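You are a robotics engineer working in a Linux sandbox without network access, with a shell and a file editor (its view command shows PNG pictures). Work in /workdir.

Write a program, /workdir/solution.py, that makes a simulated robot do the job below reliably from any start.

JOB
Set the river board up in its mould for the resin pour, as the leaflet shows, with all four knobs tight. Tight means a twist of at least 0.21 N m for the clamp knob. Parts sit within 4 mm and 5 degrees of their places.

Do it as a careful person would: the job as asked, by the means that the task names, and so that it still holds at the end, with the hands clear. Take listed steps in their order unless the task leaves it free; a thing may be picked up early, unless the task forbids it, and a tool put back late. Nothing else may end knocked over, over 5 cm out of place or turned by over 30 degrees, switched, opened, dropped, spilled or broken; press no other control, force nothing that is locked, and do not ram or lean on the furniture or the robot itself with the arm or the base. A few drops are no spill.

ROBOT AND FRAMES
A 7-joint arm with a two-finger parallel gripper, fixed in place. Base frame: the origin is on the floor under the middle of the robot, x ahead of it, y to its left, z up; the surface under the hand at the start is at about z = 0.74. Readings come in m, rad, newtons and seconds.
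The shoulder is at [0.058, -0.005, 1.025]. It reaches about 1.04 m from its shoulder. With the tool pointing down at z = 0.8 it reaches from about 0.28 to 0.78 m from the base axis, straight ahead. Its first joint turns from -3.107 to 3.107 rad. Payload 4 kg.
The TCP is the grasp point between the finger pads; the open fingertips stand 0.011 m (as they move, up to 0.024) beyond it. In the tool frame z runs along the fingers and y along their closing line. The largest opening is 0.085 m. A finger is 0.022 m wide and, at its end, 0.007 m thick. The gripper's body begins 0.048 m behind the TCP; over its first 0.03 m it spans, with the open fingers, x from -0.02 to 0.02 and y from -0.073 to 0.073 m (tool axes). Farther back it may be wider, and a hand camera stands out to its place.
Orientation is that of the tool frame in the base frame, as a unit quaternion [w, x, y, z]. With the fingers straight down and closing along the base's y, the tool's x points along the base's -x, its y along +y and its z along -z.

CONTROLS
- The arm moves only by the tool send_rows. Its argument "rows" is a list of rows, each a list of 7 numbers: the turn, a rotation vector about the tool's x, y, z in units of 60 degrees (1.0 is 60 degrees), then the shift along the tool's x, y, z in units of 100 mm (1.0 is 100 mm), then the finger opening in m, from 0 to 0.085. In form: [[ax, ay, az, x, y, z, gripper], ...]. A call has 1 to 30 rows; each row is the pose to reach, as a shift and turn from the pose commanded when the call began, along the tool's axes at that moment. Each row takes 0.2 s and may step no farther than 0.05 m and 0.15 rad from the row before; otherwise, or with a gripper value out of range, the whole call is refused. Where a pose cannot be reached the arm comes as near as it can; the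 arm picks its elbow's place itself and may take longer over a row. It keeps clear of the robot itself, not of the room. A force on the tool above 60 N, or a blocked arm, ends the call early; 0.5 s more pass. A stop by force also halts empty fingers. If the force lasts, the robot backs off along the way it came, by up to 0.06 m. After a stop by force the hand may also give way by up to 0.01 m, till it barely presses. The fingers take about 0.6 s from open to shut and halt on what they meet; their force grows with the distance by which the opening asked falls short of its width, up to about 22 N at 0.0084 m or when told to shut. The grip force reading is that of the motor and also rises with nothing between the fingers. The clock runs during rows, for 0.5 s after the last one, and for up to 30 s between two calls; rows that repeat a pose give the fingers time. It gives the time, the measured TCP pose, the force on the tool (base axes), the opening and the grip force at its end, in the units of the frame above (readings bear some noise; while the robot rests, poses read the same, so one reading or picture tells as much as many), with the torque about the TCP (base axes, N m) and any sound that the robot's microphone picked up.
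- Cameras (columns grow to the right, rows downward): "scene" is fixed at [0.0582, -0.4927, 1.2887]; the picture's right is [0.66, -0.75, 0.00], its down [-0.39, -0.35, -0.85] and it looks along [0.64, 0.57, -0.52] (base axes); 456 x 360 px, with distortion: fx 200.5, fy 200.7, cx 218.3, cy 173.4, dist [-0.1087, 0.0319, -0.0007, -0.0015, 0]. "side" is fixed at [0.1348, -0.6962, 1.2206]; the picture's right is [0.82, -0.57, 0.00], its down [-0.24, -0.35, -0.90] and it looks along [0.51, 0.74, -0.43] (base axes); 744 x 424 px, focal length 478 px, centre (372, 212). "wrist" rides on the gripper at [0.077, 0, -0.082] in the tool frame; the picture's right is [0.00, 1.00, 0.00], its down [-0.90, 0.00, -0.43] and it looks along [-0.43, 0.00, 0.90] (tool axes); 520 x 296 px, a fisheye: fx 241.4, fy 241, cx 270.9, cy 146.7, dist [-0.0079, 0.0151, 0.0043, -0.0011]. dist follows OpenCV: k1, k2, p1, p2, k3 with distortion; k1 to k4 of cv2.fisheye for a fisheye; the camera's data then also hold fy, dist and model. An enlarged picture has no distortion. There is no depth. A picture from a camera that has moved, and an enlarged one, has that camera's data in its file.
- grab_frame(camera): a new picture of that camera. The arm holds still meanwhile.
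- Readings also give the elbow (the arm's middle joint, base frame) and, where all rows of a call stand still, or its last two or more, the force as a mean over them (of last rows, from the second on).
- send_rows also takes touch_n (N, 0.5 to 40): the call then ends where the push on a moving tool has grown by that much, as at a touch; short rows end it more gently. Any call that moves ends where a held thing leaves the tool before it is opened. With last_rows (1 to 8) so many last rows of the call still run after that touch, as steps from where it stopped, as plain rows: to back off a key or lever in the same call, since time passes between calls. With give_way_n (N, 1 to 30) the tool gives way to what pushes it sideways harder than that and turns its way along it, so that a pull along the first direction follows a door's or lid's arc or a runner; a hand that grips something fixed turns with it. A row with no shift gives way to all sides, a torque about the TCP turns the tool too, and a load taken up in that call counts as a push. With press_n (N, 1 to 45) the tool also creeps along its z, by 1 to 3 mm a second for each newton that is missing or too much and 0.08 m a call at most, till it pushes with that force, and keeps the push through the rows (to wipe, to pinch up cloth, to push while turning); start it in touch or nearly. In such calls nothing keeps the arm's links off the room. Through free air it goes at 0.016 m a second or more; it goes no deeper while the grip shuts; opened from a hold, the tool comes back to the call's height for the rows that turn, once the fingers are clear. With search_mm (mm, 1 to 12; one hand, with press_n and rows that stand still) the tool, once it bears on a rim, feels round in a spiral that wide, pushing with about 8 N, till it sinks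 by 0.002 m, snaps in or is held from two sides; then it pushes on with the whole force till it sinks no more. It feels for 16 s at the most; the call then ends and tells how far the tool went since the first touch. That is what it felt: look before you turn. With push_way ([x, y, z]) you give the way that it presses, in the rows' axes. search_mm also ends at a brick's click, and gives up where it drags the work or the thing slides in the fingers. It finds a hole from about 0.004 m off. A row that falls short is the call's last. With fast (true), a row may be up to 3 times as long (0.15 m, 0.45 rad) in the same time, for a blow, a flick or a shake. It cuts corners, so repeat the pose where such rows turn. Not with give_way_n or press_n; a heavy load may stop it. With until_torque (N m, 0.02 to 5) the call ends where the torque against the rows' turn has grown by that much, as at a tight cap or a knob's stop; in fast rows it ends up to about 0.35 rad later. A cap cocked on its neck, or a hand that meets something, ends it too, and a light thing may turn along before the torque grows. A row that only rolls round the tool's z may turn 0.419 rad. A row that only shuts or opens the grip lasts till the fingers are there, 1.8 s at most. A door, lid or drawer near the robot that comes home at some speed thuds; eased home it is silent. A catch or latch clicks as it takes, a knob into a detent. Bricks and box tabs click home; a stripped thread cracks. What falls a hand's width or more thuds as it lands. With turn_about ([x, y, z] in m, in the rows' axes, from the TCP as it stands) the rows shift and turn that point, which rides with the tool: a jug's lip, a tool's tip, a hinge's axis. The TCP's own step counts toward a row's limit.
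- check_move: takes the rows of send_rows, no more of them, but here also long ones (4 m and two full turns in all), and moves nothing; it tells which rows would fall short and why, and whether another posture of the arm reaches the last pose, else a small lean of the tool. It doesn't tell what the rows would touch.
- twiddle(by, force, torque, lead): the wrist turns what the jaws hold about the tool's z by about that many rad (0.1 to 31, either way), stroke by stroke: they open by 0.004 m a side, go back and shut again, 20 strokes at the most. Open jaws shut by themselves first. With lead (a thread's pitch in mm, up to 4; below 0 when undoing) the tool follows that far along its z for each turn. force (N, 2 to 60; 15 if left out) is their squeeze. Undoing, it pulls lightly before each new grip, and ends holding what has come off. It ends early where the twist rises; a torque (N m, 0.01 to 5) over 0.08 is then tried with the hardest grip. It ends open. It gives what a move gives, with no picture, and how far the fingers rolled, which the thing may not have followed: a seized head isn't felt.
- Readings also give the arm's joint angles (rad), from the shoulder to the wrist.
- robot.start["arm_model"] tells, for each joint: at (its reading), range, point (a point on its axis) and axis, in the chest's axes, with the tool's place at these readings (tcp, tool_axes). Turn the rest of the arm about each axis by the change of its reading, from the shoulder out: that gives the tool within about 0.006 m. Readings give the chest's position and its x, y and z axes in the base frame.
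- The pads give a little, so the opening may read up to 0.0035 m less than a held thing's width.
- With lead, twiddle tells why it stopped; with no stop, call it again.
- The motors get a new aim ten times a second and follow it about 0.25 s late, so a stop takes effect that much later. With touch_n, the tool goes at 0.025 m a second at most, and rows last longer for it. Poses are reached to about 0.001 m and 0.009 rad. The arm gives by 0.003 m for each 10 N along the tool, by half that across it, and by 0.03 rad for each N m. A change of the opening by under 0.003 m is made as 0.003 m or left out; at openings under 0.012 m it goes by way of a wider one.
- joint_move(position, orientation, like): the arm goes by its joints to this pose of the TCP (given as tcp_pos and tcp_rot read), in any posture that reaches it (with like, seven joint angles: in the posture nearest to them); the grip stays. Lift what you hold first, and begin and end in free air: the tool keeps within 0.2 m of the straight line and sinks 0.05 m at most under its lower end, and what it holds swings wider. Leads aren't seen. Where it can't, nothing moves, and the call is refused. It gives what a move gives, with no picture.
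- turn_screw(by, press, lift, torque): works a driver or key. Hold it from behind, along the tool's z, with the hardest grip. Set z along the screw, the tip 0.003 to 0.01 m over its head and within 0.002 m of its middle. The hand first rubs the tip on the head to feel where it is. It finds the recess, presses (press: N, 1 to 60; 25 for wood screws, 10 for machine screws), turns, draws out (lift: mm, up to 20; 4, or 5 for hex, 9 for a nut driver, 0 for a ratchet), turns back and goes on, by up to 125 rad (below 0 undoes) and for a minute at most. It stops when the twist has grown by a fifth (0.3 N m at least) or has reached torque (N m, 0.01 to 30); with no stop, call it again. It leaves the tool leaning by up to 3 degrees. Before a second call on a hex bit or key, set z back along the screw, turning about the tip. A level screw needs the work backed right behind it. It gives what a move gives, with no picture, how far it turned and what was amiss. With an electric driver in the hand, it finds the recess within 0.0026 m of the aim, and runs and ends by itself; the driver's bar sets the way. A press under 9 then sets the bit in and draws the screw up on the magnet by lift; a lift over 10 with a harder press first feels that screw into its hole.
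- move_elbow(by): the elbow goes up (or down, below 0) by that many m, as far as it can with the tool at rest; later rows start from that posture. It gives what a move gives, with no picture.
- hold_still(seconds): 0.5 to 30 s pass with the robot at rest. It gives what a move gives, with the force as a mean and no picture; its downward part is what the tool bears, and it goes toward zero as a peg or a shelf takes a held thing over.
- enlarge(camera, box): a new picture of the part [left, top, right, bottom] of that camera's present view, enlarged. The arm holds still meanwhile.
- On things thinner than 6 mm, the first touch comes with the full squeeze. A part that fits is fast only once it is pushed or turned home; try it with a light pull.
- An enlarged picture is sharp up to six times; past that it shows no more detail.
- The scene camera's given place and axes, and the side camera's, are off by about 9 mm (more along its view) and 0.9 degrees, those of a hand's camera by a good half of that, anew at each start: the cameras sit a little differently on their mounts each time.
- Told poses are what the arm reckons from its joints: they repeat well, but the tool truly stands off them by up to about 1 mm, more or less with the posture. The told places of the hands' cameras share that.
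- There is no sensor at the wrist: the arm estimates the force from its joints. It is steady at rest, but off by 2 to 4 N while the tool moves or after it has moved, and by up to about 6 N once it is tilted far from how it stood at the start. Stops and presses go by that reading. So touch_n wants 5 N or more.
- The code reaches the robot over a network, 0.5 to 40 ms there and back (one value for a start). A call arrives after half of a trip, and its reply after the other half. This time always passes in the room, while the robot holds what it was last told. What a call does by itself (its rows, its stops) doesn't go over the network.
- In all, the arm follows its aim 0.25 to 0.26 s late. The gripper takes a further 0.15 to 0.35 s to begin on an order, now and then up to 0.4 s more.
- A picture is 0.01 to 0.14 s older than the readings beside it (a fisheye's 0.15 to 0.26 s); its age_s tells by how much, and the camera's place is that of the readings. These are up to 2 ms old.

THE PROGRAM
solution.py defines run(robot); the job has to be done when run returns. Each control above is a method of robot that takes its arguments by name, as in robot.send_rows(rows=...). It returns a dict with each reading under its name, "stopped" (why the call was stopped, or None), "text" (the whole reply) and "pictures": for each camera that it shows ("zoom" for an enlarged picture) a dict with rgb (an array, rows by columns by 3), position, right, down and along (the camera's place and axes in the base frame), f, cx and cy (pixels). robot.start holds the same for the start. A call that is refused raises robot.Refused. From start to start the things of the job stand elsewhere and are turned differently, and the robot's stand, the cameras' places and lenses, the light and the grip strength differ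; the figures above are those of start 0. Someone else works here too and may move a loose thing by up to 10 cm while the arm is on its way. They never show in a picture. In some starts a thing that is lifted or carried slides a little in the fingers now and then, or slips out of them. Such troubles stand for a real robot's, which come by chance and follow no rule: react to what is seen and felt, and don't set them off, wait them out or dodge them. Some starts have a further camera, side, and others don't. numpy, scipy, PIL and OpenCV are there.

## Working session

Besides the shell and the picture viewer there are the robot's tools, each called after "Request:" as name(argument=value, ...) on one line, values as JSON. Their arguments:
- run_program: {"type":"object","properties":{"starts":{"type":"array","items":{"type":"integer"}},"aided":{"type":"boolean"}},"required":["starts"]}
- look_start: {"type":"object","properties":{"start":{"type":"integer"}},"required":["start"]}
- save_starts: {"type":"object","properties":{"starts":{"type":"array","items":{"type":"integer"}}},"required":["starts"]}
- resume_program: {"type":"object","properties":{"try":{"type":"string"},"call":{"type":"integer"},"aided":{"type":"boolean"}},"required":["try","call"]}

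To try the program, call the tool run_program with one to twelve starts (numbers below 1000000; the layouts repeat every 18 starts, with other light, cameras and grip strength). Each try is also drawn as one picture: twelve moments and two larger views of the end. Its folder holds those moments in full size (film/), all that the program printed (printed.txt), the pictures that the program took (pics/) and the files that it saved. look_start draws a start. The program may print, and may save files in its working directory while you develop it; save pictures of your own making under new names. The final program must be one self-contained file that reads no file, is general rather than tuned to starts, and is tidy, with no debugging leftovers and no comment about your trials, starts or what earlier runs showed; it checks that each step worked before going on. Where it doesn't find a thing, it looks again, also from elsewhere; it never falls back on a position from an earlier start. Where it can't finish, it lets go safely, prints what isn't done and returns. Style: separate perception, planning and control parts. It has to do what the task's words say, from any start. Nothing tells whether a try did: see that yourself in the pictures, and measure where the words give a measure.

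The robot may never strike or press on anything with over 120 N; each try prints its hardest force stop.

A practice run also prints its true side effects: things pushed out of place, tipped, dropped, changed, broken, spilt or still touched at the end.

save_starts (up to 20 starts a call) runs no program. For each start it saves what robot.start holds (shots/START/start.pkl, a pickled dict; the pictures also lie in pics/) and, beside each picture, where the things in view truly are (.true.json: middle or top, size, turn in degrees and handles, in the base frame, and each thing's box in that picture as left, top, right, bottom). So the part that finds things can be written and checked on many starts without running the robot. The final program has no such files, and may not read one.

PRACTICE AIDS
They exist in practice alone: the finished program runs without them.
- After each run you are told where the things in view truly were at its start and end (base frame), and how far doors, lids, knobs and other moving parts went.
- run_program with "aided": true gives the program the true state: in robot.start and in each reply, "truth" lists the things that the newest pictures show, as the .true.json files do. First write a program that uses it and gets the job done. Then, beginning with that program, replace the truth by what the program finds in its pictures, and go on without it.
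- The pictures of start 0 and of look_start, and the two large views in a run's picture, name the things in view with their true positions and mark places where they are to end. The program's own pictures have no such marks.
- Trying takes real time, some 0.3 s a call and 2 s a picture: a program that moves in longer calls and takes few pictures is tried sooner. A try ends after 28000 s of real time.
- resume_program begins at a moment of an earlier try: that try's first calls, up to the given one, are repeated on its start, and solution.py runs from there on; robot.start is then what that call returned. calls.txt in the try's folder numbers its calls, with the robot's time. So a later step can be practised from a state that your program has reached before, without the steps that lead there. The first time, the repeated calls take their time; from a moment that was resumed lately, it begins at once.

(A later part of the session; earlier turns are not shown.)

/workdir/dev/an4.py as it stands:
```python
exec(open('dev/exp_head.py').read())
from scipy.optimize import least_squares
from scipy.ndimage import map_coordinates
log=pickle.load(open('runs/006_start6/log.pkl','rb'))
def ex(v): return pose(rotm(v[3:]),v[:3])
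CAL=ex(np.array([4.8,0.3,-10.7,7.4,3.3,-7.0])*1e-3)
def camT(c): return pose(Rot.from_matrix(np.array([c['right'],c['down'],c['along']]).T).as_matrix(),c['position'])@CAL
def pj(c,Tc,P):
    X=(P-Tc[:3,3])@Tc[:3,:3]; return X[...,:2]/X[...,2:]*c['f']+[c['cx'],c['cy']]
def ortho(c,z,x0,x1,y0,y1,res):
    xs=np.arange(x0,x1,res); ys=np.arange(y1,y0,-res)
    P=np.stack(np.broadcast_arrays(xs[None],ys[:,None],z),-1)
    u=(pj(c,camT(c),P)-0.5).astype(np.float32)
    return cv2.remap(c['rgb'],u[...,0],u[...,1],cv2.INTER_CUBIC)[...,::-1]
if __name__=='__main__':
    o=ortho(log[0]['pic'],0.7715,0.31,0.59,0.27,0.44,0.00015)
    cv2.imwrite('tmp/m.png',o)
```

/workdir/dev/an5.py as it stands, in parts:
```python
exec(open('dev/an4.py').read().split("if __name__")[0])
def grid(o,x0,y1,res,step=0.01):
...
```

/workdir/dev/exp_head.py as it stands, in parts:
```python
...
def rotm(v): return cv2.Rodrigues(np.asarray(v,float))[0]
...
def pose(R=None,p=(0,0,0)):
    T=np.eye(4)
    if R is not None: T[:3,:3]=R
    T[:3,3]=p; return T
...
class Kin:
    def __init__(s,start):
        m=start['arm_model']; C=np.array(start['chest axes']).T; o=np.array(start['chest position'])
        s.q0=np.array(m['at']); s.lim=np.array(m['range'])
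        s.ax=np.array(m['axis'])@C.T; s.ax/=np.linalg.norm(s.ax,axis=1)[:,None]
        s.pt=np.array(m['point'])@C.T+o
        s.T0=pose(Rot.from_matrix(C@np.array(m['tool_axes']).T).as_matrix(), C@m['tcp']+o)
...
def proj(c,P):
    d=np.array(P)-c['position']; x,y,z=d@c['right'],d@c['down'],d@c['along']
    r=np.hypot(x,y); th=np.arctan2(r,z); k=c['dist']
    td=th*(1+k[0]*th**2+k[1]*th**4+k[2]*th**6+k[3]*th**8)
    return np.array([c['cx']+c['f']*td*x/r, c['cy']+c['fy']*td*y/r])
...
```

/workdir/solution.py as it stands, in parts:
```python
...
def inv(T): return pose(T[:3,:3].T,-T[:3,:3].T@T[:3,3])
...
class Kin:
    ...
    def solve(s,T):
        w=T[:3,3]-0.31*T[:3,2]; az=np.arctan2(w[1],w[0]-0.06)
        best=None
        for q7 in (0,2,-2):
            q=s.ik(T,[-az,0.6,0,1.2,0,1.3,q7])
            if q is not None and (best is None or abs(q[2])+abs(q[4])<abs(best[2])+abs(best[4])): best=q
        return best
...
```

View /workdir/tmp/m.png

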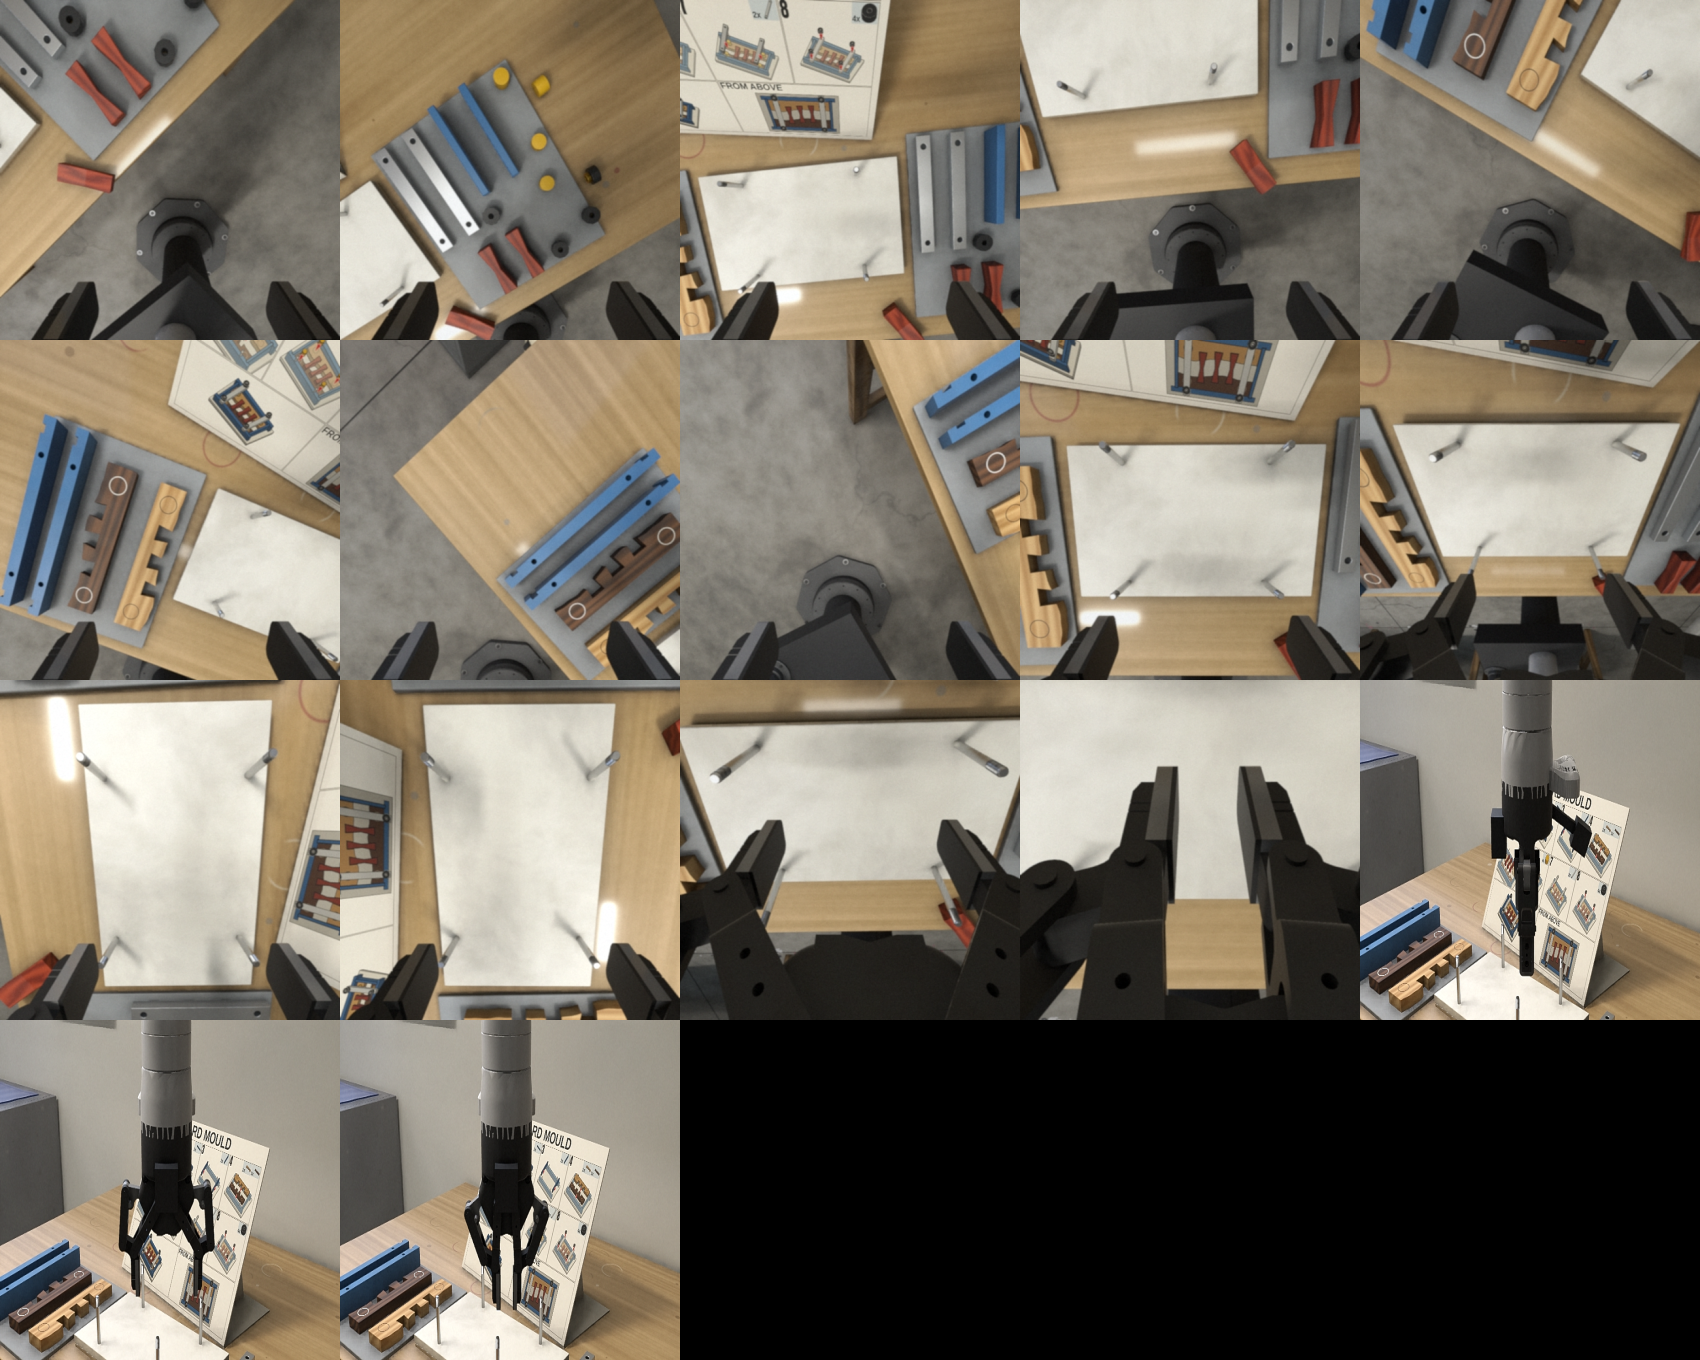

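```bash
cd /workdir && cat > dev/an6.py <<'E'
exec(open('dev/exp_head.py').read())
log=pickle.load(open('runs/009_start1/log.pkl','rb'))
out=[]
for l,ax in zip([l for l in log if l['tag']=='side'],(0,1,1)):
    c=l['pic']; T=l['T']; res=0.0005
    a=np.arange(-0.11,0.13,res); z=np.arange(-0.26,0.05,res)
    P=T[:3,3]+a[None,:,None]*T[:3,ax]+z[:,None,None]*T[:3,2]
    d=P-c['position']; u=(d@c['right'])/(d@c['along'])*c['f']+c['cx']; v=(d@c['down'])/(d@c['along'])*c['f']+c['cy']
    o=cv2.remap(c['rgb'],u.astype(np.float32),v.astype(np.float32),cv2.INTER_CUBIC)[...,::-1]
    o=(255*(o/255.)**0.55).astype(np.uint8).copy()
    for k in np.arange(-0.1,0.13,0.02):
        x=int((k+0.11)/res); cv2.line(o,(x,0),(x,8),(0,255,0)); cv2.putText(o,'%d'%round(k*1000),(x-12,20),0,0.35,(0,255,0))
        for j in np.arange(-0.24,0.05,0.02): cv2.circle(o,(x,int((j+0.26)/res)),1,(0,255,0),-1)
    for j in np.arange(-0.24,0.05,0.02): cv2.putText(o,'%d'%round(j*1000),(0,int((j+0.26)/res)),0,0.35,(0,255,0))
    out.append(o)
cv2.imwrite('tmp/m.png',np.hstack(out))
E
python dev/an6.py
```

```text
(no output)
```

View /workdir/tmp/m.png

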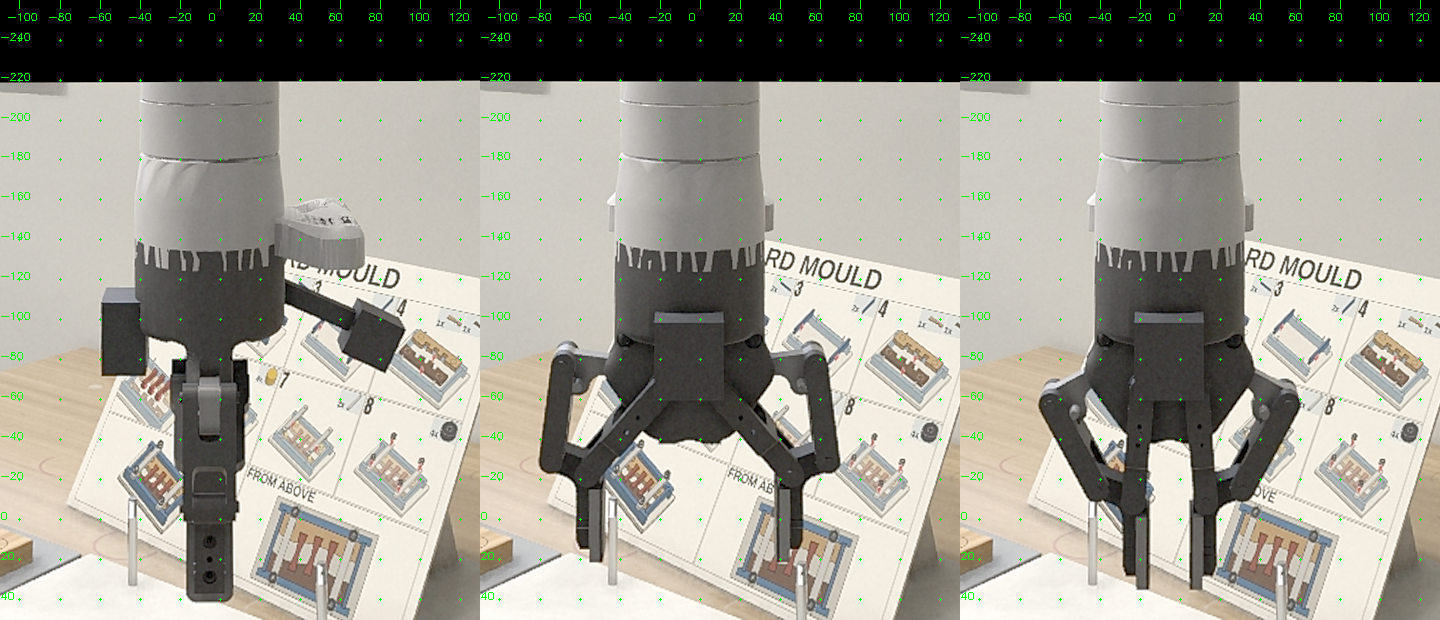

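```bash
cd /workdir && cat > dev/an7.py <<'E'
exec(open('dev/an4.py').read().split("if __name__")[0])
import json
tr=json.load(open('shots/6/pics/000_side.true.json'))['things']
for t in tr:
    if 'slab' in t['name']: print(t['name'],t['centre'],t['yaw'],t['size'])
def orth2(c,T,res=0.0002,hx=0.132,hy=0.036):
    xs=np.arange(-hx,hx,res); ys=np.arange(hy,-hy,-res)
    P=T[:3,3]+xs[None,:,None]*T[:3,0]+ys[:,None,None]*T[:3,1]
    u=(pj(c,camT(c),P)-0.5).astype(np.float32)
    w=np.clip(np.minimum(u.min(-1),519-u.max(-1)),0,None)
    return cv2.remap(c['rgb'],u[...,0],u[...,1],cv2.INTER_CUBIC).astype(np.float32),w
out=[]
for name,idx in (('pale',range(1,5)),('dark',range(5,9))):
    t=[t for t in tr if name in t['name']][0]
    T=pose(rotm([0,0,np.radians(t['yaw'])]),[t['centre'][0],t['centre'][1],0.768])
    L=[orth2(log[i]['pic'],T) for i in idx]; k=np.argmax([w for _,w in L],0)
    o=np.choose(k[...,None],[o for o,_ in L]).clip(0,255); o=(255*(o/255)**0.7).astype(np.uint8)[...,::-1].copy()
    for x in range(-130,131,10):
        cv2.putText(o,str(x),(int((x+132)*5)-10,10),0,0.35,(0,255,0))
        for y in range(-30,31,10): cv2.circle(o,(int((x+132)*5),int((36-y)*5)),1,(0,255,0),-1)
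    out.append(o)
cv2.imwrite('tmp/m.png',np.vstack(out))
E
python dev/an7.py
```

```text
dark wood slab [0.45, 0.402, 0.758] 0.0 [0.248, 0.054, 0.02]
pale wood slab [0.45, 0.307, 0.758] 0.0 [0.248, 0.055, 0.02]
```

View /workdir/tmp/m.png

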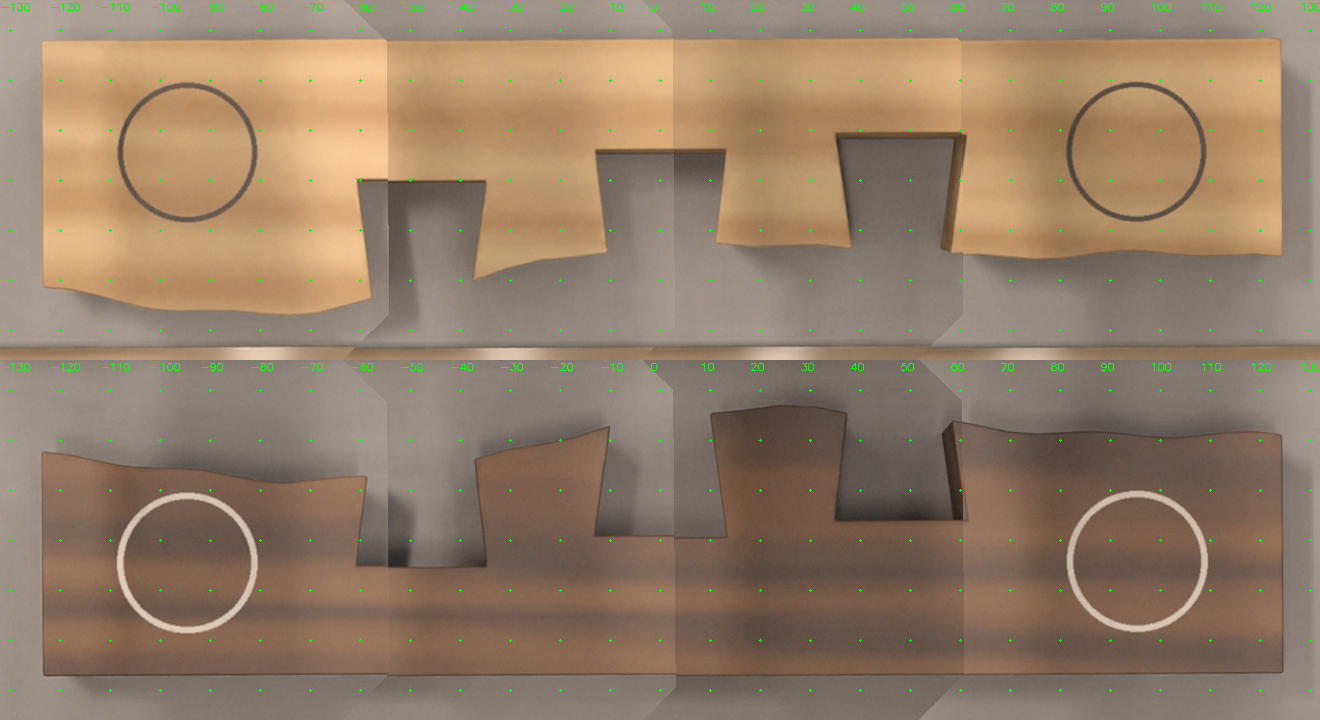

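```bash
cd /workdir && cat > dev/an8.py <<'E'
exec(open('dev/exp_head.py').read())
import json,glob,collections
D=collections.defaultdict(list)
ims=[]
for s in range(18):
    st=pickle.load(open(f'shots/{s}/start.pkl','rb')); c=st['pictures']['wrist']
    ims.append(cv2.resize(c['rgb'][...,::-1],None,fx=0.75,fy=0.75,interpolation=cv2.INTER_AREA))
    tr=json.load(open(f'shots/{s}/pics/000_wrist.true.json'))['things']
    for t in tr:
        P=np.array(t['centre']); P[2]=t['foot_top_z'][1] if t['name']!='mould base' else 0.76
        u=proj(c,P).round().astype(int)
        if 3<u[0]<516 and 3<u[1]<200: D[t['name']].append(np.r_[s,c['rgb'][u[1]-1:u[1]+2,u[0]-1:u[0]+2].reshape(-1,3).mean(0)])
cv2.imwrite('tmp/m.png',np.vstack([np.hstack(ims[i:i+4]) for i in range(0,16,4)]))
for k in ('mould base',):
    for v in D[k]: print(k,v.round())
E
python dev/an8.py
```

```text
mould base [  0. 233. 237. 240.]
mould base [  1. 226. 222. 209.]
mould base [  2. 254. 254. 254.]
mould base [  4. 254. 255. 255.]
mould base [  6. 237. 209. 184.]
mould base [  7. 220. 216. 205.]
mould base [  8. 254. 254. 254.]
mould base [  9. 255. 245. 239.]
mould base [ 10. 255. 255. 255.]
mould base [ 11. 235. 230. 228.]
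mould base [ 12. 213. 213. 205.]
mould base [ 13. 254. 255. 255.]
mould base [ 14. 212. 201. 189.]
mould base [ 15. 206. 212. 208.]
mould base [ 17. 234. 232. 229.]
```

View /workdir/tmp/m.png

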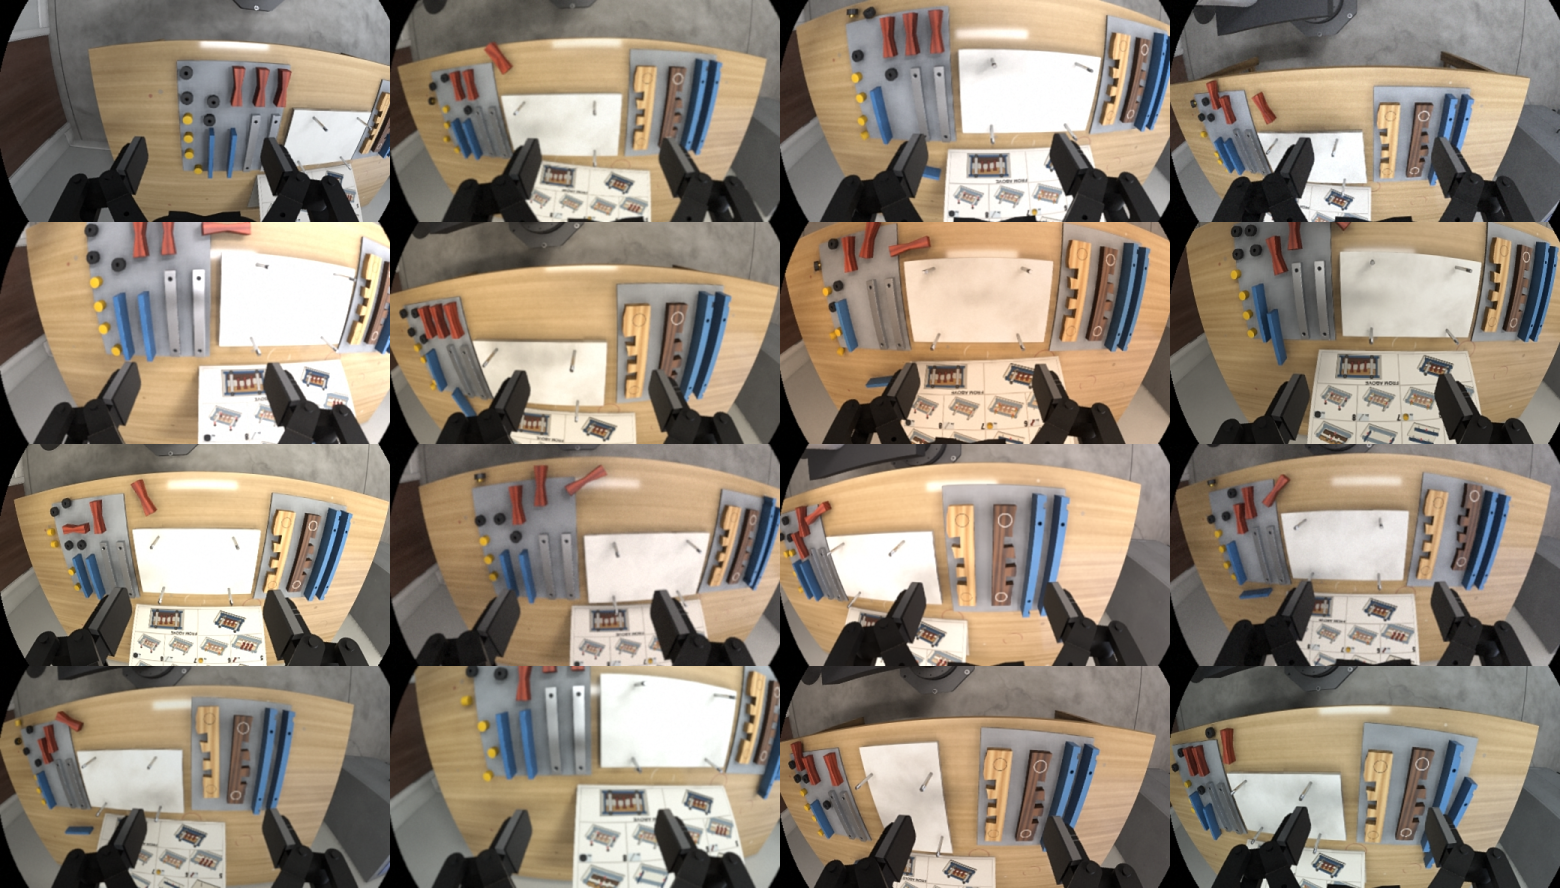

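```bash
cd /workdir && cat > src/1_geometry.py <<'E'
"""Sets the river board up in its mould, as the leaflet shows, and tightens the four knobs.

The parts of this file:
  geometry    poses and solid shapes
  models      the kit, the place of each part in the mould, and the robot's hand
  perception  finds the shapes in the hand camera's pictures and measures their poses
  planning    postures, grasps and clear paths
  control     moves of the arm, picking and placing
  job         the leaflet's steps, each checked before the next
"""
import itertools
from dataclasses import dataclass

import cv2
import numpy as np
from scipy import fft, ndimage
from scipy.spatial.transform import Rotation

# ======================================================================================
# Geometry
# ======================================================================================

MM = 0.001
DEG = np.pi / 180
X, Y, Z = np.eye(3)


def unit(v):
    return v / np.maximum(np.linalg.norm(v, axis=-1, keepdims=True), 1e-12)


def pose(turn=None, position=(0, 0, 0)):
    frame = np.eye(4)
    if turn is not None:
        frame[:3, :3] = turn
    frame[:3, 3] = position
    return frame


def shift(position):
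    return pose(position=position)


def spin(rotation_vector, position=(0, 0, 0)):
    return pose(cv2.Rodrigues(np.array(rotation_vector, float))[0], position)


def rotation_vector(frame):
    return Rotation.from_matrix(frame[:3, :3]).as_rotvec()


def inverse(frame):
    return pose(frame[:3, :3].T, -frame[:3, :3].T @ frame[:3, 3])


def carry(frame, points):
    return points @ frame[:3, :3].T + frame[:3, 3]


def nudge(frame, step, axes=np.eye(3)):
    """The frame shifted by step[:3] and turned about its own origin by step[3:], along these axes."""
    return pose(spin(axes @ step[3:])[:3, :3] @ frame[:3, :3], frame[:3, 3] + axes @ step[:3])


def apart(a, b):
    """Distance and angle between two poses."""
    return np.linalg.norm(a[:3, 3] - b[:3, 3]), np.linalg.norm(rotation_vector(inverse(a) @ b))


def blend(a, b, share):
    step = inverse(a) @ b
    return a @ spin(rotation_vector(step) * share, step[:3, 3] * share)


def align(source, target):
    """The shortest turn that takes one direction to another."""
    axis = np.cross(source, target)
    if np.linalg.norm(axis) < 1e-9:
        axis = np.cross(source, Y if abs(source[0]) > 0.9 else X)
    return spin(unit(axis) * np.arccos(np.clip(source @ target, -1, 1)))


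def rectangle(length, width):
    return np.array([(-1, -1), (1, -1), (1, 1), (-1, 1)]) * (length / 2, width / 2)


def circle(diameter, centre=(0, 0), sides=32):
    angles = np.arange(sides) * 2 * np.pi / sides
    return np.c_[np.cos(angles), np.sin(angles)] * diameter / 2 + centre


def spread(start, end, spacing):
    """Evenly spaced points between two points, without the ends."""
    count = max(1, round(np.linalg.norm(end - start) / spacing))
    return start + np.outer((np.arange(count) + 0.5) / count, end - start)


class Solid:
    """A counter-clockwise outline drawn out along z. Levels (inset, z), from the bottom up, give
    its height, steps and bevels. The measures are given in mm and kept in m."""

    def __init__(self, outline, levels):
        self.outline = np.array(outline, float) * MM
        self.insets, self.heights = np.array(levels, float).T * MM
        self.sides = np.roll(self.outline, -1, 0) - self.outline
        self.outward = unit(self.sides[:, ::-1] * (1, -1))
        low = np.r_[self.outline.min(0), self.heights[0]]
        high = np.r_[self.outline.max(0), self.heights[-1]]
        self.middle, self.half = (low + high) / 2, (high - low) / 2

    def ring(self, level):
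        before = np.roll(self.outward, 1, 0)
        mitre = (before + self.outward) / (1 + (before * self.outward).sum(1, keepdims=True))
        return np.c_[self.outline - self.insets[level] * mitre, np.full(len(mitre), self.heights[level])]

    def outline_distance(self, points):
        rel = points[:, None, :2] - self.outline
        along = np.clip((rel * self.sides).sum(2) / (self.sides ** 2).sum(1), 0, 1)
        gap = np.sqrt(((rel - along[..., None] * self.sides) ** 2).sum(2).min(1))
        spans = (rel[..., 1] < 0) != (np.roll(rel[..., 1], -1, 1) < 0)
        crossings = spans & ((rel * self.outward).sum(2) * self.sides[:, 1] < 0)
        return np.where(crossings.sum(1) % 2, -gap, gap)

    def distance(self, points, reach):
        """Signed distance of points from the solid; only a lower bound where it exceeds reach."""
        excess = np.abs(points - self.middle) - self.half
        distance = excess.max(1)
        near = distance < reach
        if near.any():
            across = self.outline_distance(points[near]) + np.interp(points[near, 2], self.heights, self.insets)
            along = excess[near, 2]
            distance[near] = np.where((across > 0) & (along > 0), np.hypot(across, along), np.maximum(across, along))
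        return distance

    def blocks(self, eye, points):
        """Which of the points the solid hides from the eye."""
        rays = points - eye
        rays[np.abs(rays) < 1e-9] = 1e-9
        bounds = (self.middle + np.array([[-1], [1]]) * self.half - eye)[:, None] / rays
        enter = np.maximum(bounds.min(0).max(1), 0)
        leave = np.minimum(bounds.max(0).min(1), 1)
        hidden = (leave - enter) * np.linalg.norm(rays, axis=1) > MM
        if hidden.any():
            shares = np.linspace(enter[hidden], leave[hidden], 9)[1:-1]
            depth = self.distance((eye + shares[..., None] * rays[hidden]).reshape(-1, 3), 0)
            hidden[hidden] = depth.reshape(shares.shape).min(0) < -0.3 * MM
        return hidden

    def normals(self):
        """The face normals, side by side, of the bottom, of each band between two levels and of the top."""
        bands = [unit(np.c_[self.outward * rise, np.full(len(self.outward), step)])
                 for step, rise in zip(np.diff(self.insets), np.diff(self.heights))]
        return [np.tile(-Z, (len(self.outline), 1)), *bands, np.tile(Z, (len(self.outline), 1))]

    def edges(self):
        """The convex edges: both ends and the normals of the two faces that meet there."""
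        normals = self.normals()
        for level in range(len(self.heights)):
            ring, below, above = self.ring(level), normals[level], normals[level + 1]
            if above[0, 2] > below[0, 2]:
                yield from zip(ring, np.roll(ring, -1, 0), below, above)
            if level and abs(below[0, 2]) < 0.1:
                for edge in zip(self.ring(level - 1), ring, np.roll(below, 1, 0), below):
                    if np.cross(edge[2], edge[3])[2] > 0:
                        yield edge

    def faces(self, spacing):
        """Points all over the surface, with their normals."""
        normals, last = self.normals(), len(self.heights) - 1
        for level in range(last):
            low, high = self.ring(level), self.ring(level + 1)
            for i, normal in enumerate(normals[level + 1]):
                j = (i + 1) % len(low)
                for start, end in zip(spread(low[i], high[i], spacing), spread(low[j], high[j], spacing)):
                    yield from ((point, normal) for point in spread(start, end, spacing))
        xs, ys = (spread(self.middle[[i]] - self.half[i], self.middle[[i]] + self.half[i], spacing) for i in (0, 1))
        grid = np.array(list(itertools.product(xs[:, 0], ys[:, 0])))
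        for level, normal in ((0, -Z), (last, Z)):
            inside = grid[self.outline_distance(grid) < -self.insets[level] - MM]
            yield from ((np.r_[point, self.heights[level]], normal) for point in inside)


def block(x, y, z):
    """A box, given by its range along each axis in mm."""
    return Solid(rectangle(x[1] - x[0], y[1] - y[0]) + (np.mean(x), np.mean(y)), [(0, z[0]), (0, z[1])])


def prism(outline, height, bevel=0):
    top = height / 2
    if not bevel:
        return Solid(outline, [(0, -top), (0, top)])
    return Solid(outline, [(bevel, -top), (0, bevel - top), (0, top - bevel), (bevel, top)])


class Shape:
    """Solids, and round marks (diameter, x, y, z in mm) such as holes on their top or bottom faces."""

    def __init__(self, solids, marks=(), spacing=3):
        self.solids = solids
        edges = [edge for solid in solids for edge in solid.edges()]
        for diameter, x, y, z in marks:
            rim = np.c_[circle(diameter, (x, y), 24), np.full(24, z)] * MM
            edges += [(a, b, np.sign(z) * Z, np.sign(z) * Z) for a, b in zip(rim, np.roll(rim, -1, 0))]
        samples = np.array([(point, unit(end - start), first, second) for start, end, first, second in edges
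                            for point in spread(start, end, spacing * MM)])
        self.edge_points, self.edge_ways, self.edge_faces = samples[:, 0], samples[:, 1], samples[:, 2:]
        bend = (samples[:, 2] * samples[:, 3]).sum(1)
        self.is_mark = (samples[:, 2] == samples[:, 3]).all(1)
        self.is_sharp = (bend < 0.6) | self.is_mark
        faces = np.array([face for solid in solids for face in solid.faces(1.5 * spacing * MM)])
        self.face_points, self.face_normals = faces[:, 0], faces[:, 1]
        self.corners = np.vstack([solid.ring(level) for solid in solids for level in range(len(solid.heights))])
        self.cloud = np.vstack([self.face_points, self.edge_points[~self.is_mark], self.corners])
        self.size = np.ptp(self.corners, axis=0)
        self.radius = np.linalg.norm(self.corners, axis=1).max()


@dataclass(eq=False)
class Body:
    """A shape at a pose."""
    shape: Shape
    pose: np.ndarray

    @property
    def position(self):
        return self.pose[:3, 3]

    def moved(self, frame):
        return Body(self.shape, frame @ self.pose)

    def cloud(self):
        return carry(self.pose, self.shape.cloud)

    def corners(self):
        return carry(self.pose, self.shape.corners)

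    def distance(self, points, reach):
        local = carry(inverse(self.pose), points)
        return np.min([solid.distance(local, reach) for solid in self.shape.solids], axis=0)

    def blocks(self, eye, points):
        back = inverse(self.pose)
        eye, points = carry(back, eye), carry(back, points)
        return np.any([solid.blocks(eye, points) for solid in self.shape.solids], axis=0)
E
cat > src/3_vision.py <<'E'


# ======================================================================================
# Perception
# ======================================================================================

class View:
    """An undistorted picture of the hand camera, with the tool's pose and opening at that time."""

    def __init__(self, picture, opening):
        axes = np.column_stack([picture[name] for name in ("right", "down", "along")])
        told = pose(Rotation.from_matrix(axes).as_matrix(), picture["position"])
        self.tool = told @ inverse(TOLD_MOUNT)
        self.opening = opening
        self.focal = picture["f"]
        self.centre = np.array([picture["cx"], picture["cy"]]) - 0.5
        self.image = cv2.GaussianBlur(picture["rgb"].astype(np.float32), (0, 0), 0.7)
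        self.extent = np.array(self.image.shape[1::-1])
        self.slopes = [cv2.Scharr(self.image, cv2.CV_32F, *order) / 32 for order in ((1, 0), (0, 1))]
        self.light = cv2.GaussianBlur(self.image.mean(2), (0, 0), 2) + 20

    def project(self, points):
        """Pixels of points that are given in the camera's frame."""
        return points[..., :2] / np.maximum(points[..., 2:], 0.01) * self.focal + self.centre

    def shows(self, points, border=3):
        pixels = self.project(points)
        return (points[..., 2] > 0.02) & ((pixels > border) & (pixels < self.extent - 1 - border)).all(-1)

    def edges_across(self, pixels, normals, span, count=4):
        """The clearest edges along each normal: their offsets in pixels and their weights (0 to 1)."""
        steps = np.arange(-np.ceil(span) - 1, np.ceil(span) + 1.25, 0.5)
        track = pixels[:, None] + steps[:, None] * normals[:, None]
        right, down = (sample(slope, track) for slope in self.slopes)
        nx, ny = normals.T[:, :, None, None]
        across = np.linalg.norm(right * nx + down * ny, axis=2)
        along = np.linalg.norm(right * ny - down * nx, axis=2)
        before, here, after = across[:, :-2], across[:, 1:-1], across[:, 2:]
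        contrast = np.maximum(across - 0.7 * along, 0)[:, 1:-1] / sample(self.light, track)[:, 1:-1]
        weights = clarity(contrast) * ((here > before) & (here >= after))
        offsets = steps[1:-1] + 0.25 * (after - before) / np.maximum(2 * here - before - after, 1e-6)
        best = np.argsort(-weights, axis=1)[:, :count]
        return np.take_along_axis(np.clip(offsets, -99, 99), best, 1), np.take_along_axis(weights, best, 1)


def sample(image, pixels):
    return cv2.remap(image, pixels.astype(np.float32), None, cv2.INTER_LINEAR, borderMode=cv2.BORDER_REPLICATE)


def clarity(contrast):
    return contrast ** 2 / (contrast ** 2 + 0.05 ** 2)


def in_sight(view, points, hiders):
    """Which points (camera frame) lie in the picture and behind none of the hiders."""
    seen = view.shows(points)
    for hider in hiders:
        if seen.any():
            seen[seen] = ~hider.blocks(np.zeros(3), points[seen])
    return seen


class Outline:
    """The edges of a body (camera frame) that a view should show, and the edges found near them."""

    def __init__(self, view, body, hiders, span):
        shape = body.shape
        facing = np.einsum("nij,nj->ni", shape.edge_faces, inverse(body.pose)[:3, 3] - shape.edge_points) > 0
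        rim = facing[:, 0] != facing[:, 1]
        drawn = np.flatnonzero(rim | (shape.is_sharp & facing.any(1)))
        own = in_sight(view, carry(body.pose, shape.edge_points[drawn]), [body])
        outside = ~view.shows(carry(body.pose, shape.edge_points[drawn]))
        chosen = drawn[own][in_sight(view, carry(body.pose, shape.edge_points[drawn[own]]), hiders)]
        self.view, self.points = view, shape.edge_points[chosen]
        self.share = len(chosen) / max(own.sum() + outside.sum(), 1)
        self.pixels = self.pixels_at(body.pose)
        way = view.project(carry(body.pose, self.points + 0.1 * MM * shape.edge_ways[chosen])) - self.pixels
        self.normals = unit(way[:, ::-1] * (1, -1))
        # An edge counts by its length in the picture; a crease between two lit faces counts half.
        scale = view.focal / np.maximum(carry(body.pose, self.points)[:, 2], 0.02)
        self.worth = np.minimum(np.linalg.norm(way, axis=1) / (0.1 * MM * scale), 1)
        self.worth *= np.where(rim[chosen] | shape.is_mark[chosen], 1, 0.5)
        self.slack = np.hypot(0.7, 0.25 * MM * scale)
        self.offsets = self.weights = np.zeros((0, 4))
        if len(chosen):
            self.offsets, self.weights = view.edges_across(self.pixels, self.normals, span)

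    def pixels_at(self, frame):
        return self.view.project(carry(frame, self.points))

    def travel(self, frame):
        """How far each edge moves across itself when the body goes to that pose."""
        return ((self.pixels_at(frame) - self.pixels) * self.normals).sum(1)

    def score(self):
        """The share of the outline that lies on edges of the picture."""
        hits = (self.weights * np.exp(-0.5 * (self.offsets / self.slack[:, None]) ** 2)).max(1, initial=0)
        return hits @ self.worth / (self.worth.sum() + 2)


def match_edges(sightings, poses_for, doubt, span):
    """Finds the parameters that lay the shapes' outlines on the edges of the pictures.

    sightings: (view, shape, hiders) for each outline, the hiders in the camera's frame.
    poses_for: gives the shapes' poses in the camera's frame for a vector of parameters.
    doubt: how far each parameter may be from zero. span: how far to look, in pixels.
    Returns the parameters and the outlines that they give."""
    doubt = np.asarray(doubt, float)
    size, noise = len(doubt), np.random.default_rng(0)

    def outlines_at(guess, reach):
        return [Outline(view, Body(shape, frame), hiders, reach)
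                for (view, shape, hiders), frame in zip(sightings, poses_for(guess * doubt))]

    guess = np.zeros(size)
    for reach, tries in ((span, 32), (max(span / 3, 2.5), 8), (2, 1)):
        outlines = outlines_at(guess, reach)
        offsets, weights, worth, slack = (np.concatenate([getattr(outline, name) for outline in outlines])
                                          for name in ("offsets", "weights", "worth", "slack"))
        if len(worth) < 8:
            break
        slopes = np.column_stack([
            np.concatenate([outline.travel(frame) for outline, frame in zip(outlines, poses_for(near * doubt))])
            for near in guess + 0.01 * np.eye(size)]) / 0.01
        worth = worth * min(1, 60 * len(outlines) / worth.sum())
        scatter = np.linalg.inv(np.eye(size) + slopes.T @ slopes * 4 * size / (len(worth) * reach ** 2))
        steps = noise.multivariate_normal(np.zeros(size), scatter, tries)
        steps[0] = 0
        for blur in np.geomspace(max(reach / 3, 1), 0.8, 6).tolist() + [0.8] * 3:
            miss = offsets - (steps @ slopes.T)[..., None]
            belief = weights * np.exp(-0.5 * (miss / np.maximum(blur, 0.7 * slack)[:, None]) ** 2)
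            belief *= (worth / (belief.sum(2) + 0.2) / (0.6 * blur) ** 2)[..., None]
            stiffness = (slopes.T * belief.sum(2)[:, None]) @ slopes + np.eye(size)
            pull = (belief * miss).sum(2) @ slopes - guess - steps
            steps += np.linalg.solve(stiffness, pull[..., None])[..., 0]
        miss = offsets - (steps @ slopes.T)[..., None]
        merit = (weights * np.exp(-0.5 * (miss / slack[:, None]) ** 2)).max(2) @ worth
        guess = guess + steps[np.argmax(merit - 0.25 * ((guess + steps) ** 2).sum(1))]
    return guess * doubt, outlines_at(guess, 2)
E
cat > src/2_models.py <<'E'


# ======================================================================================
# Models (measures in mm)
# ======================================================================================

TOLD_MOUNT = spin(90 * DEG * Z, (0.0769, 0, -0.0812)) @ spin(-25.5 * DEG * X)
MAX_OPENING = 0.085

FINGER_PAD = Shape([Solid(np.array([(-11, -37.5), (11, -37.5), (11, -2), (9, 0), (-9, 0), (-11, -2)]),
                          [(0, -6.5), (0, 0)])], spacing=1.5)
FINGER_BACK = Shape([block((-9, 9), (6, 13.5), (-38, -7)), block((-14, 14), (0, 20), (-60, -37)),
                     block((-14, 14), (20, 35), (-60, -41))], spacing=20)
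PALM = Shape([block((-20, 20), (-42, 42), (-100, -48)), block((-20, 20), (-75, 75), (-100, -55)),
              block((-56, -30), (-18, 18), (-122, -80)), block((30, 99), (-25, 25), (-122, -81)),
              block((30, 78), (-46, 46), (-168, -133)), Solid(circle(80, sides=12), [(0, -350), (0, -94)])],
             spacing=20)


def fingertip(opening):
    """How far the fingertips stand beyond the TCP: the fingers swing on links of 57 mm."""
    return np.sqrt(0.0572 ** 2 - (opening / 2 - 0.005) ** 2) - 0.0328


def hand(opening):
    """The hand's bodies in the tool frame: two pads, two finger backs and the palm with the wrist."""
    fingers = [spin(turn * Z) @ shift((0, opening / 2, fingertip(opening))) for turn in (0, np.pi)]
    return ([Body(FINGER_PAD, finger @ spin(90 * DEG * X)) for finger in fingers]
            + [Body(FINGER_BACK, finger) for finger in fingers] + [Body(PALM, np.eye(4))])


STUDS = [(x, y) for y in (79, -79) for x in (95, -95)]
BASE = Shape([block((-165, 165), (-100, 100), (-20, 0))]
             + [Solid(circle(8, stud, 16), [(0, 0), (0, 70), (1, 71)]) for stud in STUDS], spacing=4)
E
cat > dev/build.py <<'E'
import glob,sys
src=''.join(open(f).read() for f in sorted(glob.glob('/workdir/src/[0-9]_*.py')))
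open('/workdir/dev/sol.py','w').write(src)
extra=''.join('\n\n'+open(f).read() for f in sys.argv[1:] if f!='final')
if len(sys.argv)>1: open('/workdir/solution.py','w').write(src+extra)
E
cat > dev/util.py <<'E'
import os,sys,pickle,json,time,glob
os.system('python /workdir/dev/build.py')
sys.path.insert(0,'/workdir/dev')
from sol import *
np.set_printoptions(precision=3,suppress=True,linewidth=200)
def draw(view,outlines,k=2,crop=None):
    im=cv2.resize(view.image[...,::-1].clip(0,255).astype(np.uint8),None,fx=k,fy=k,interpolation=cv2.INTER_CUBIC)
    for o in outlines:
        if not len(o.pixels): continue
        hits=(o.weights*np.exp(-0.5*(o.offsets/o.slack[:,None])**2)).max(1)
        for p,h in zip(o.pixels,hits):
            cv2.circle(im,tuple(((p+0.5)*k*16-8).astype(int)),14,(0,255,0) if h>0.4 else (255,0,255),-1,cv2.LINE_AA,4)
    return im
def grid(ims,cols,out='tmp/m.png',size=None):
    if size: ims=[cv2.resize(i,None,fx=size/max(i.shape[:2]),fy=size/max(i.shape[:2]),interpolation=cv2.INTER_AREA) for i in ims]
    h=max(i.shape[0] for i in ims); w=max(i.shape[1] for i in ims)
    m=np.zeros((h*((len(ims)+cols-1)//cols),w*cols,3),np.uint8)
    for n,i in enumerate(ims): m[n//cols*h:n//cols*h+i.shape[0],n%cols*w:n%cols*w+i.shape[1]]=i
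    cv2.imwrite(out,m)
def truth(s):
    d={}
    for f in glob.glob(f'/workdir/shots/{s%18}/pics/*.true.json'):
        for t in json.load(open(f))['things']: d[tuple(t['centre'])]=t
    return list(d.values())
def vec(T): return np.r_[T[:3,3],rotation_vector(T)]*1000
E
cat > dev/t1.py <<'E'
from util import *
for run,s in (('009_start1',1),('009_start13',13)):
    log=pickle.load(open(f'runs/{run}/log.pkl','rb'))
    b=[t for t in truth(s) if t['name']=='mould base'][0]; B=spin(b['yaw']*DEG*Z,b['centre'][:2]+[0.76])
    views=[View(l['pic'],l['width']) for l in log if l['tag']=='b']
    M=TOLD_MOUNT
    for it,span in enumerate((30,10,4)):
        t=time.time()
        S=[(v,BASE,[h.moved(inverse(M)) for h in hand(v.opening)]) for v in views]
        x,O=match_edges(S,lambda x:[inverse(v.tool@nudge(M,x[:6]))@nudge(B,x[6:]) for v in views],[.01]*3+[.012]*3+[.01,.01,.005,1e-3,1e-3,.03],span)
        M=nudge(M,x[:6]); B=nudge(B,x[6:])
        print(vec(inverse(TOLD_MOUNT)@M).round(1),vec(B).round(1),[round(o.score(),2) for o in O],round(time.time()-t,2))
    ims=[draw(v,[o]) for v,o in zip(views,O)]
    for l in log:
        if l['tag']=='f':
            v=View(l['pic'],l['width']); H=[h.moved(inverse(M)) for h in hand(v.opening)]
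            ims.append(draw(v,[Outline(v,h,[],2) for h in H[:2]]))
    grid(ims,3,f'tmp/m{s}.png',600)
E
python dev/t1.py
```

```text
[ -4.3   2.7  -6.   -1.4 -10.   12.8] [  628.7    30.6   758.9    -0.4     3.7 -1580.7] [np.float64(0.81), np.float64(0.55), np.float64(0.23), np.float64(0.75)] 0.21
[ -4.3   2.7  -6.   -1.4 -10.   12.8] [  628.7    30.6   758.9    -0.4     3.7 -1580.7] [np.float64(0.0), np.float64(0.0), np.float64(0.0), np.float64(0.0)] 0.05
[ -4.3   2.7  -6.   -1.4 -10.   12.8] [  628.7    30.6   758.9    -0.4     3.7 -1580.7] [np.float64(0.0), np.float64(0.0), np.float64(0.0), np.float64(0.0)] 0.04
[  3.8  -2.2   2.1 -15.8 -16.2  22.1] [  436.9   231.3   758.6     2.8     4.8 -1581.1] [np.float64(0.7), np.float64(0.6), np.float64(0.26), np.float64(0.74)] 0.22
[  4.5  -2.9   2.2 -18.3 -17.1  16. ] [  436.7   231.3   758.4     4.7     8.8 -1574.9] [np.float64(0.67), np.float64(0.61), np.float64(0.37), np.float64(0.68)] 0.19
[  4.7  -3.2   2.3 -19.4 -17.1  12.6] [  436.7   231.2   758.3     5.5    11.2 -1571.6] [np.float64(0.67), np.float64(0.61), np.float64(0.41), np.float64(0.65)] 0.2
```

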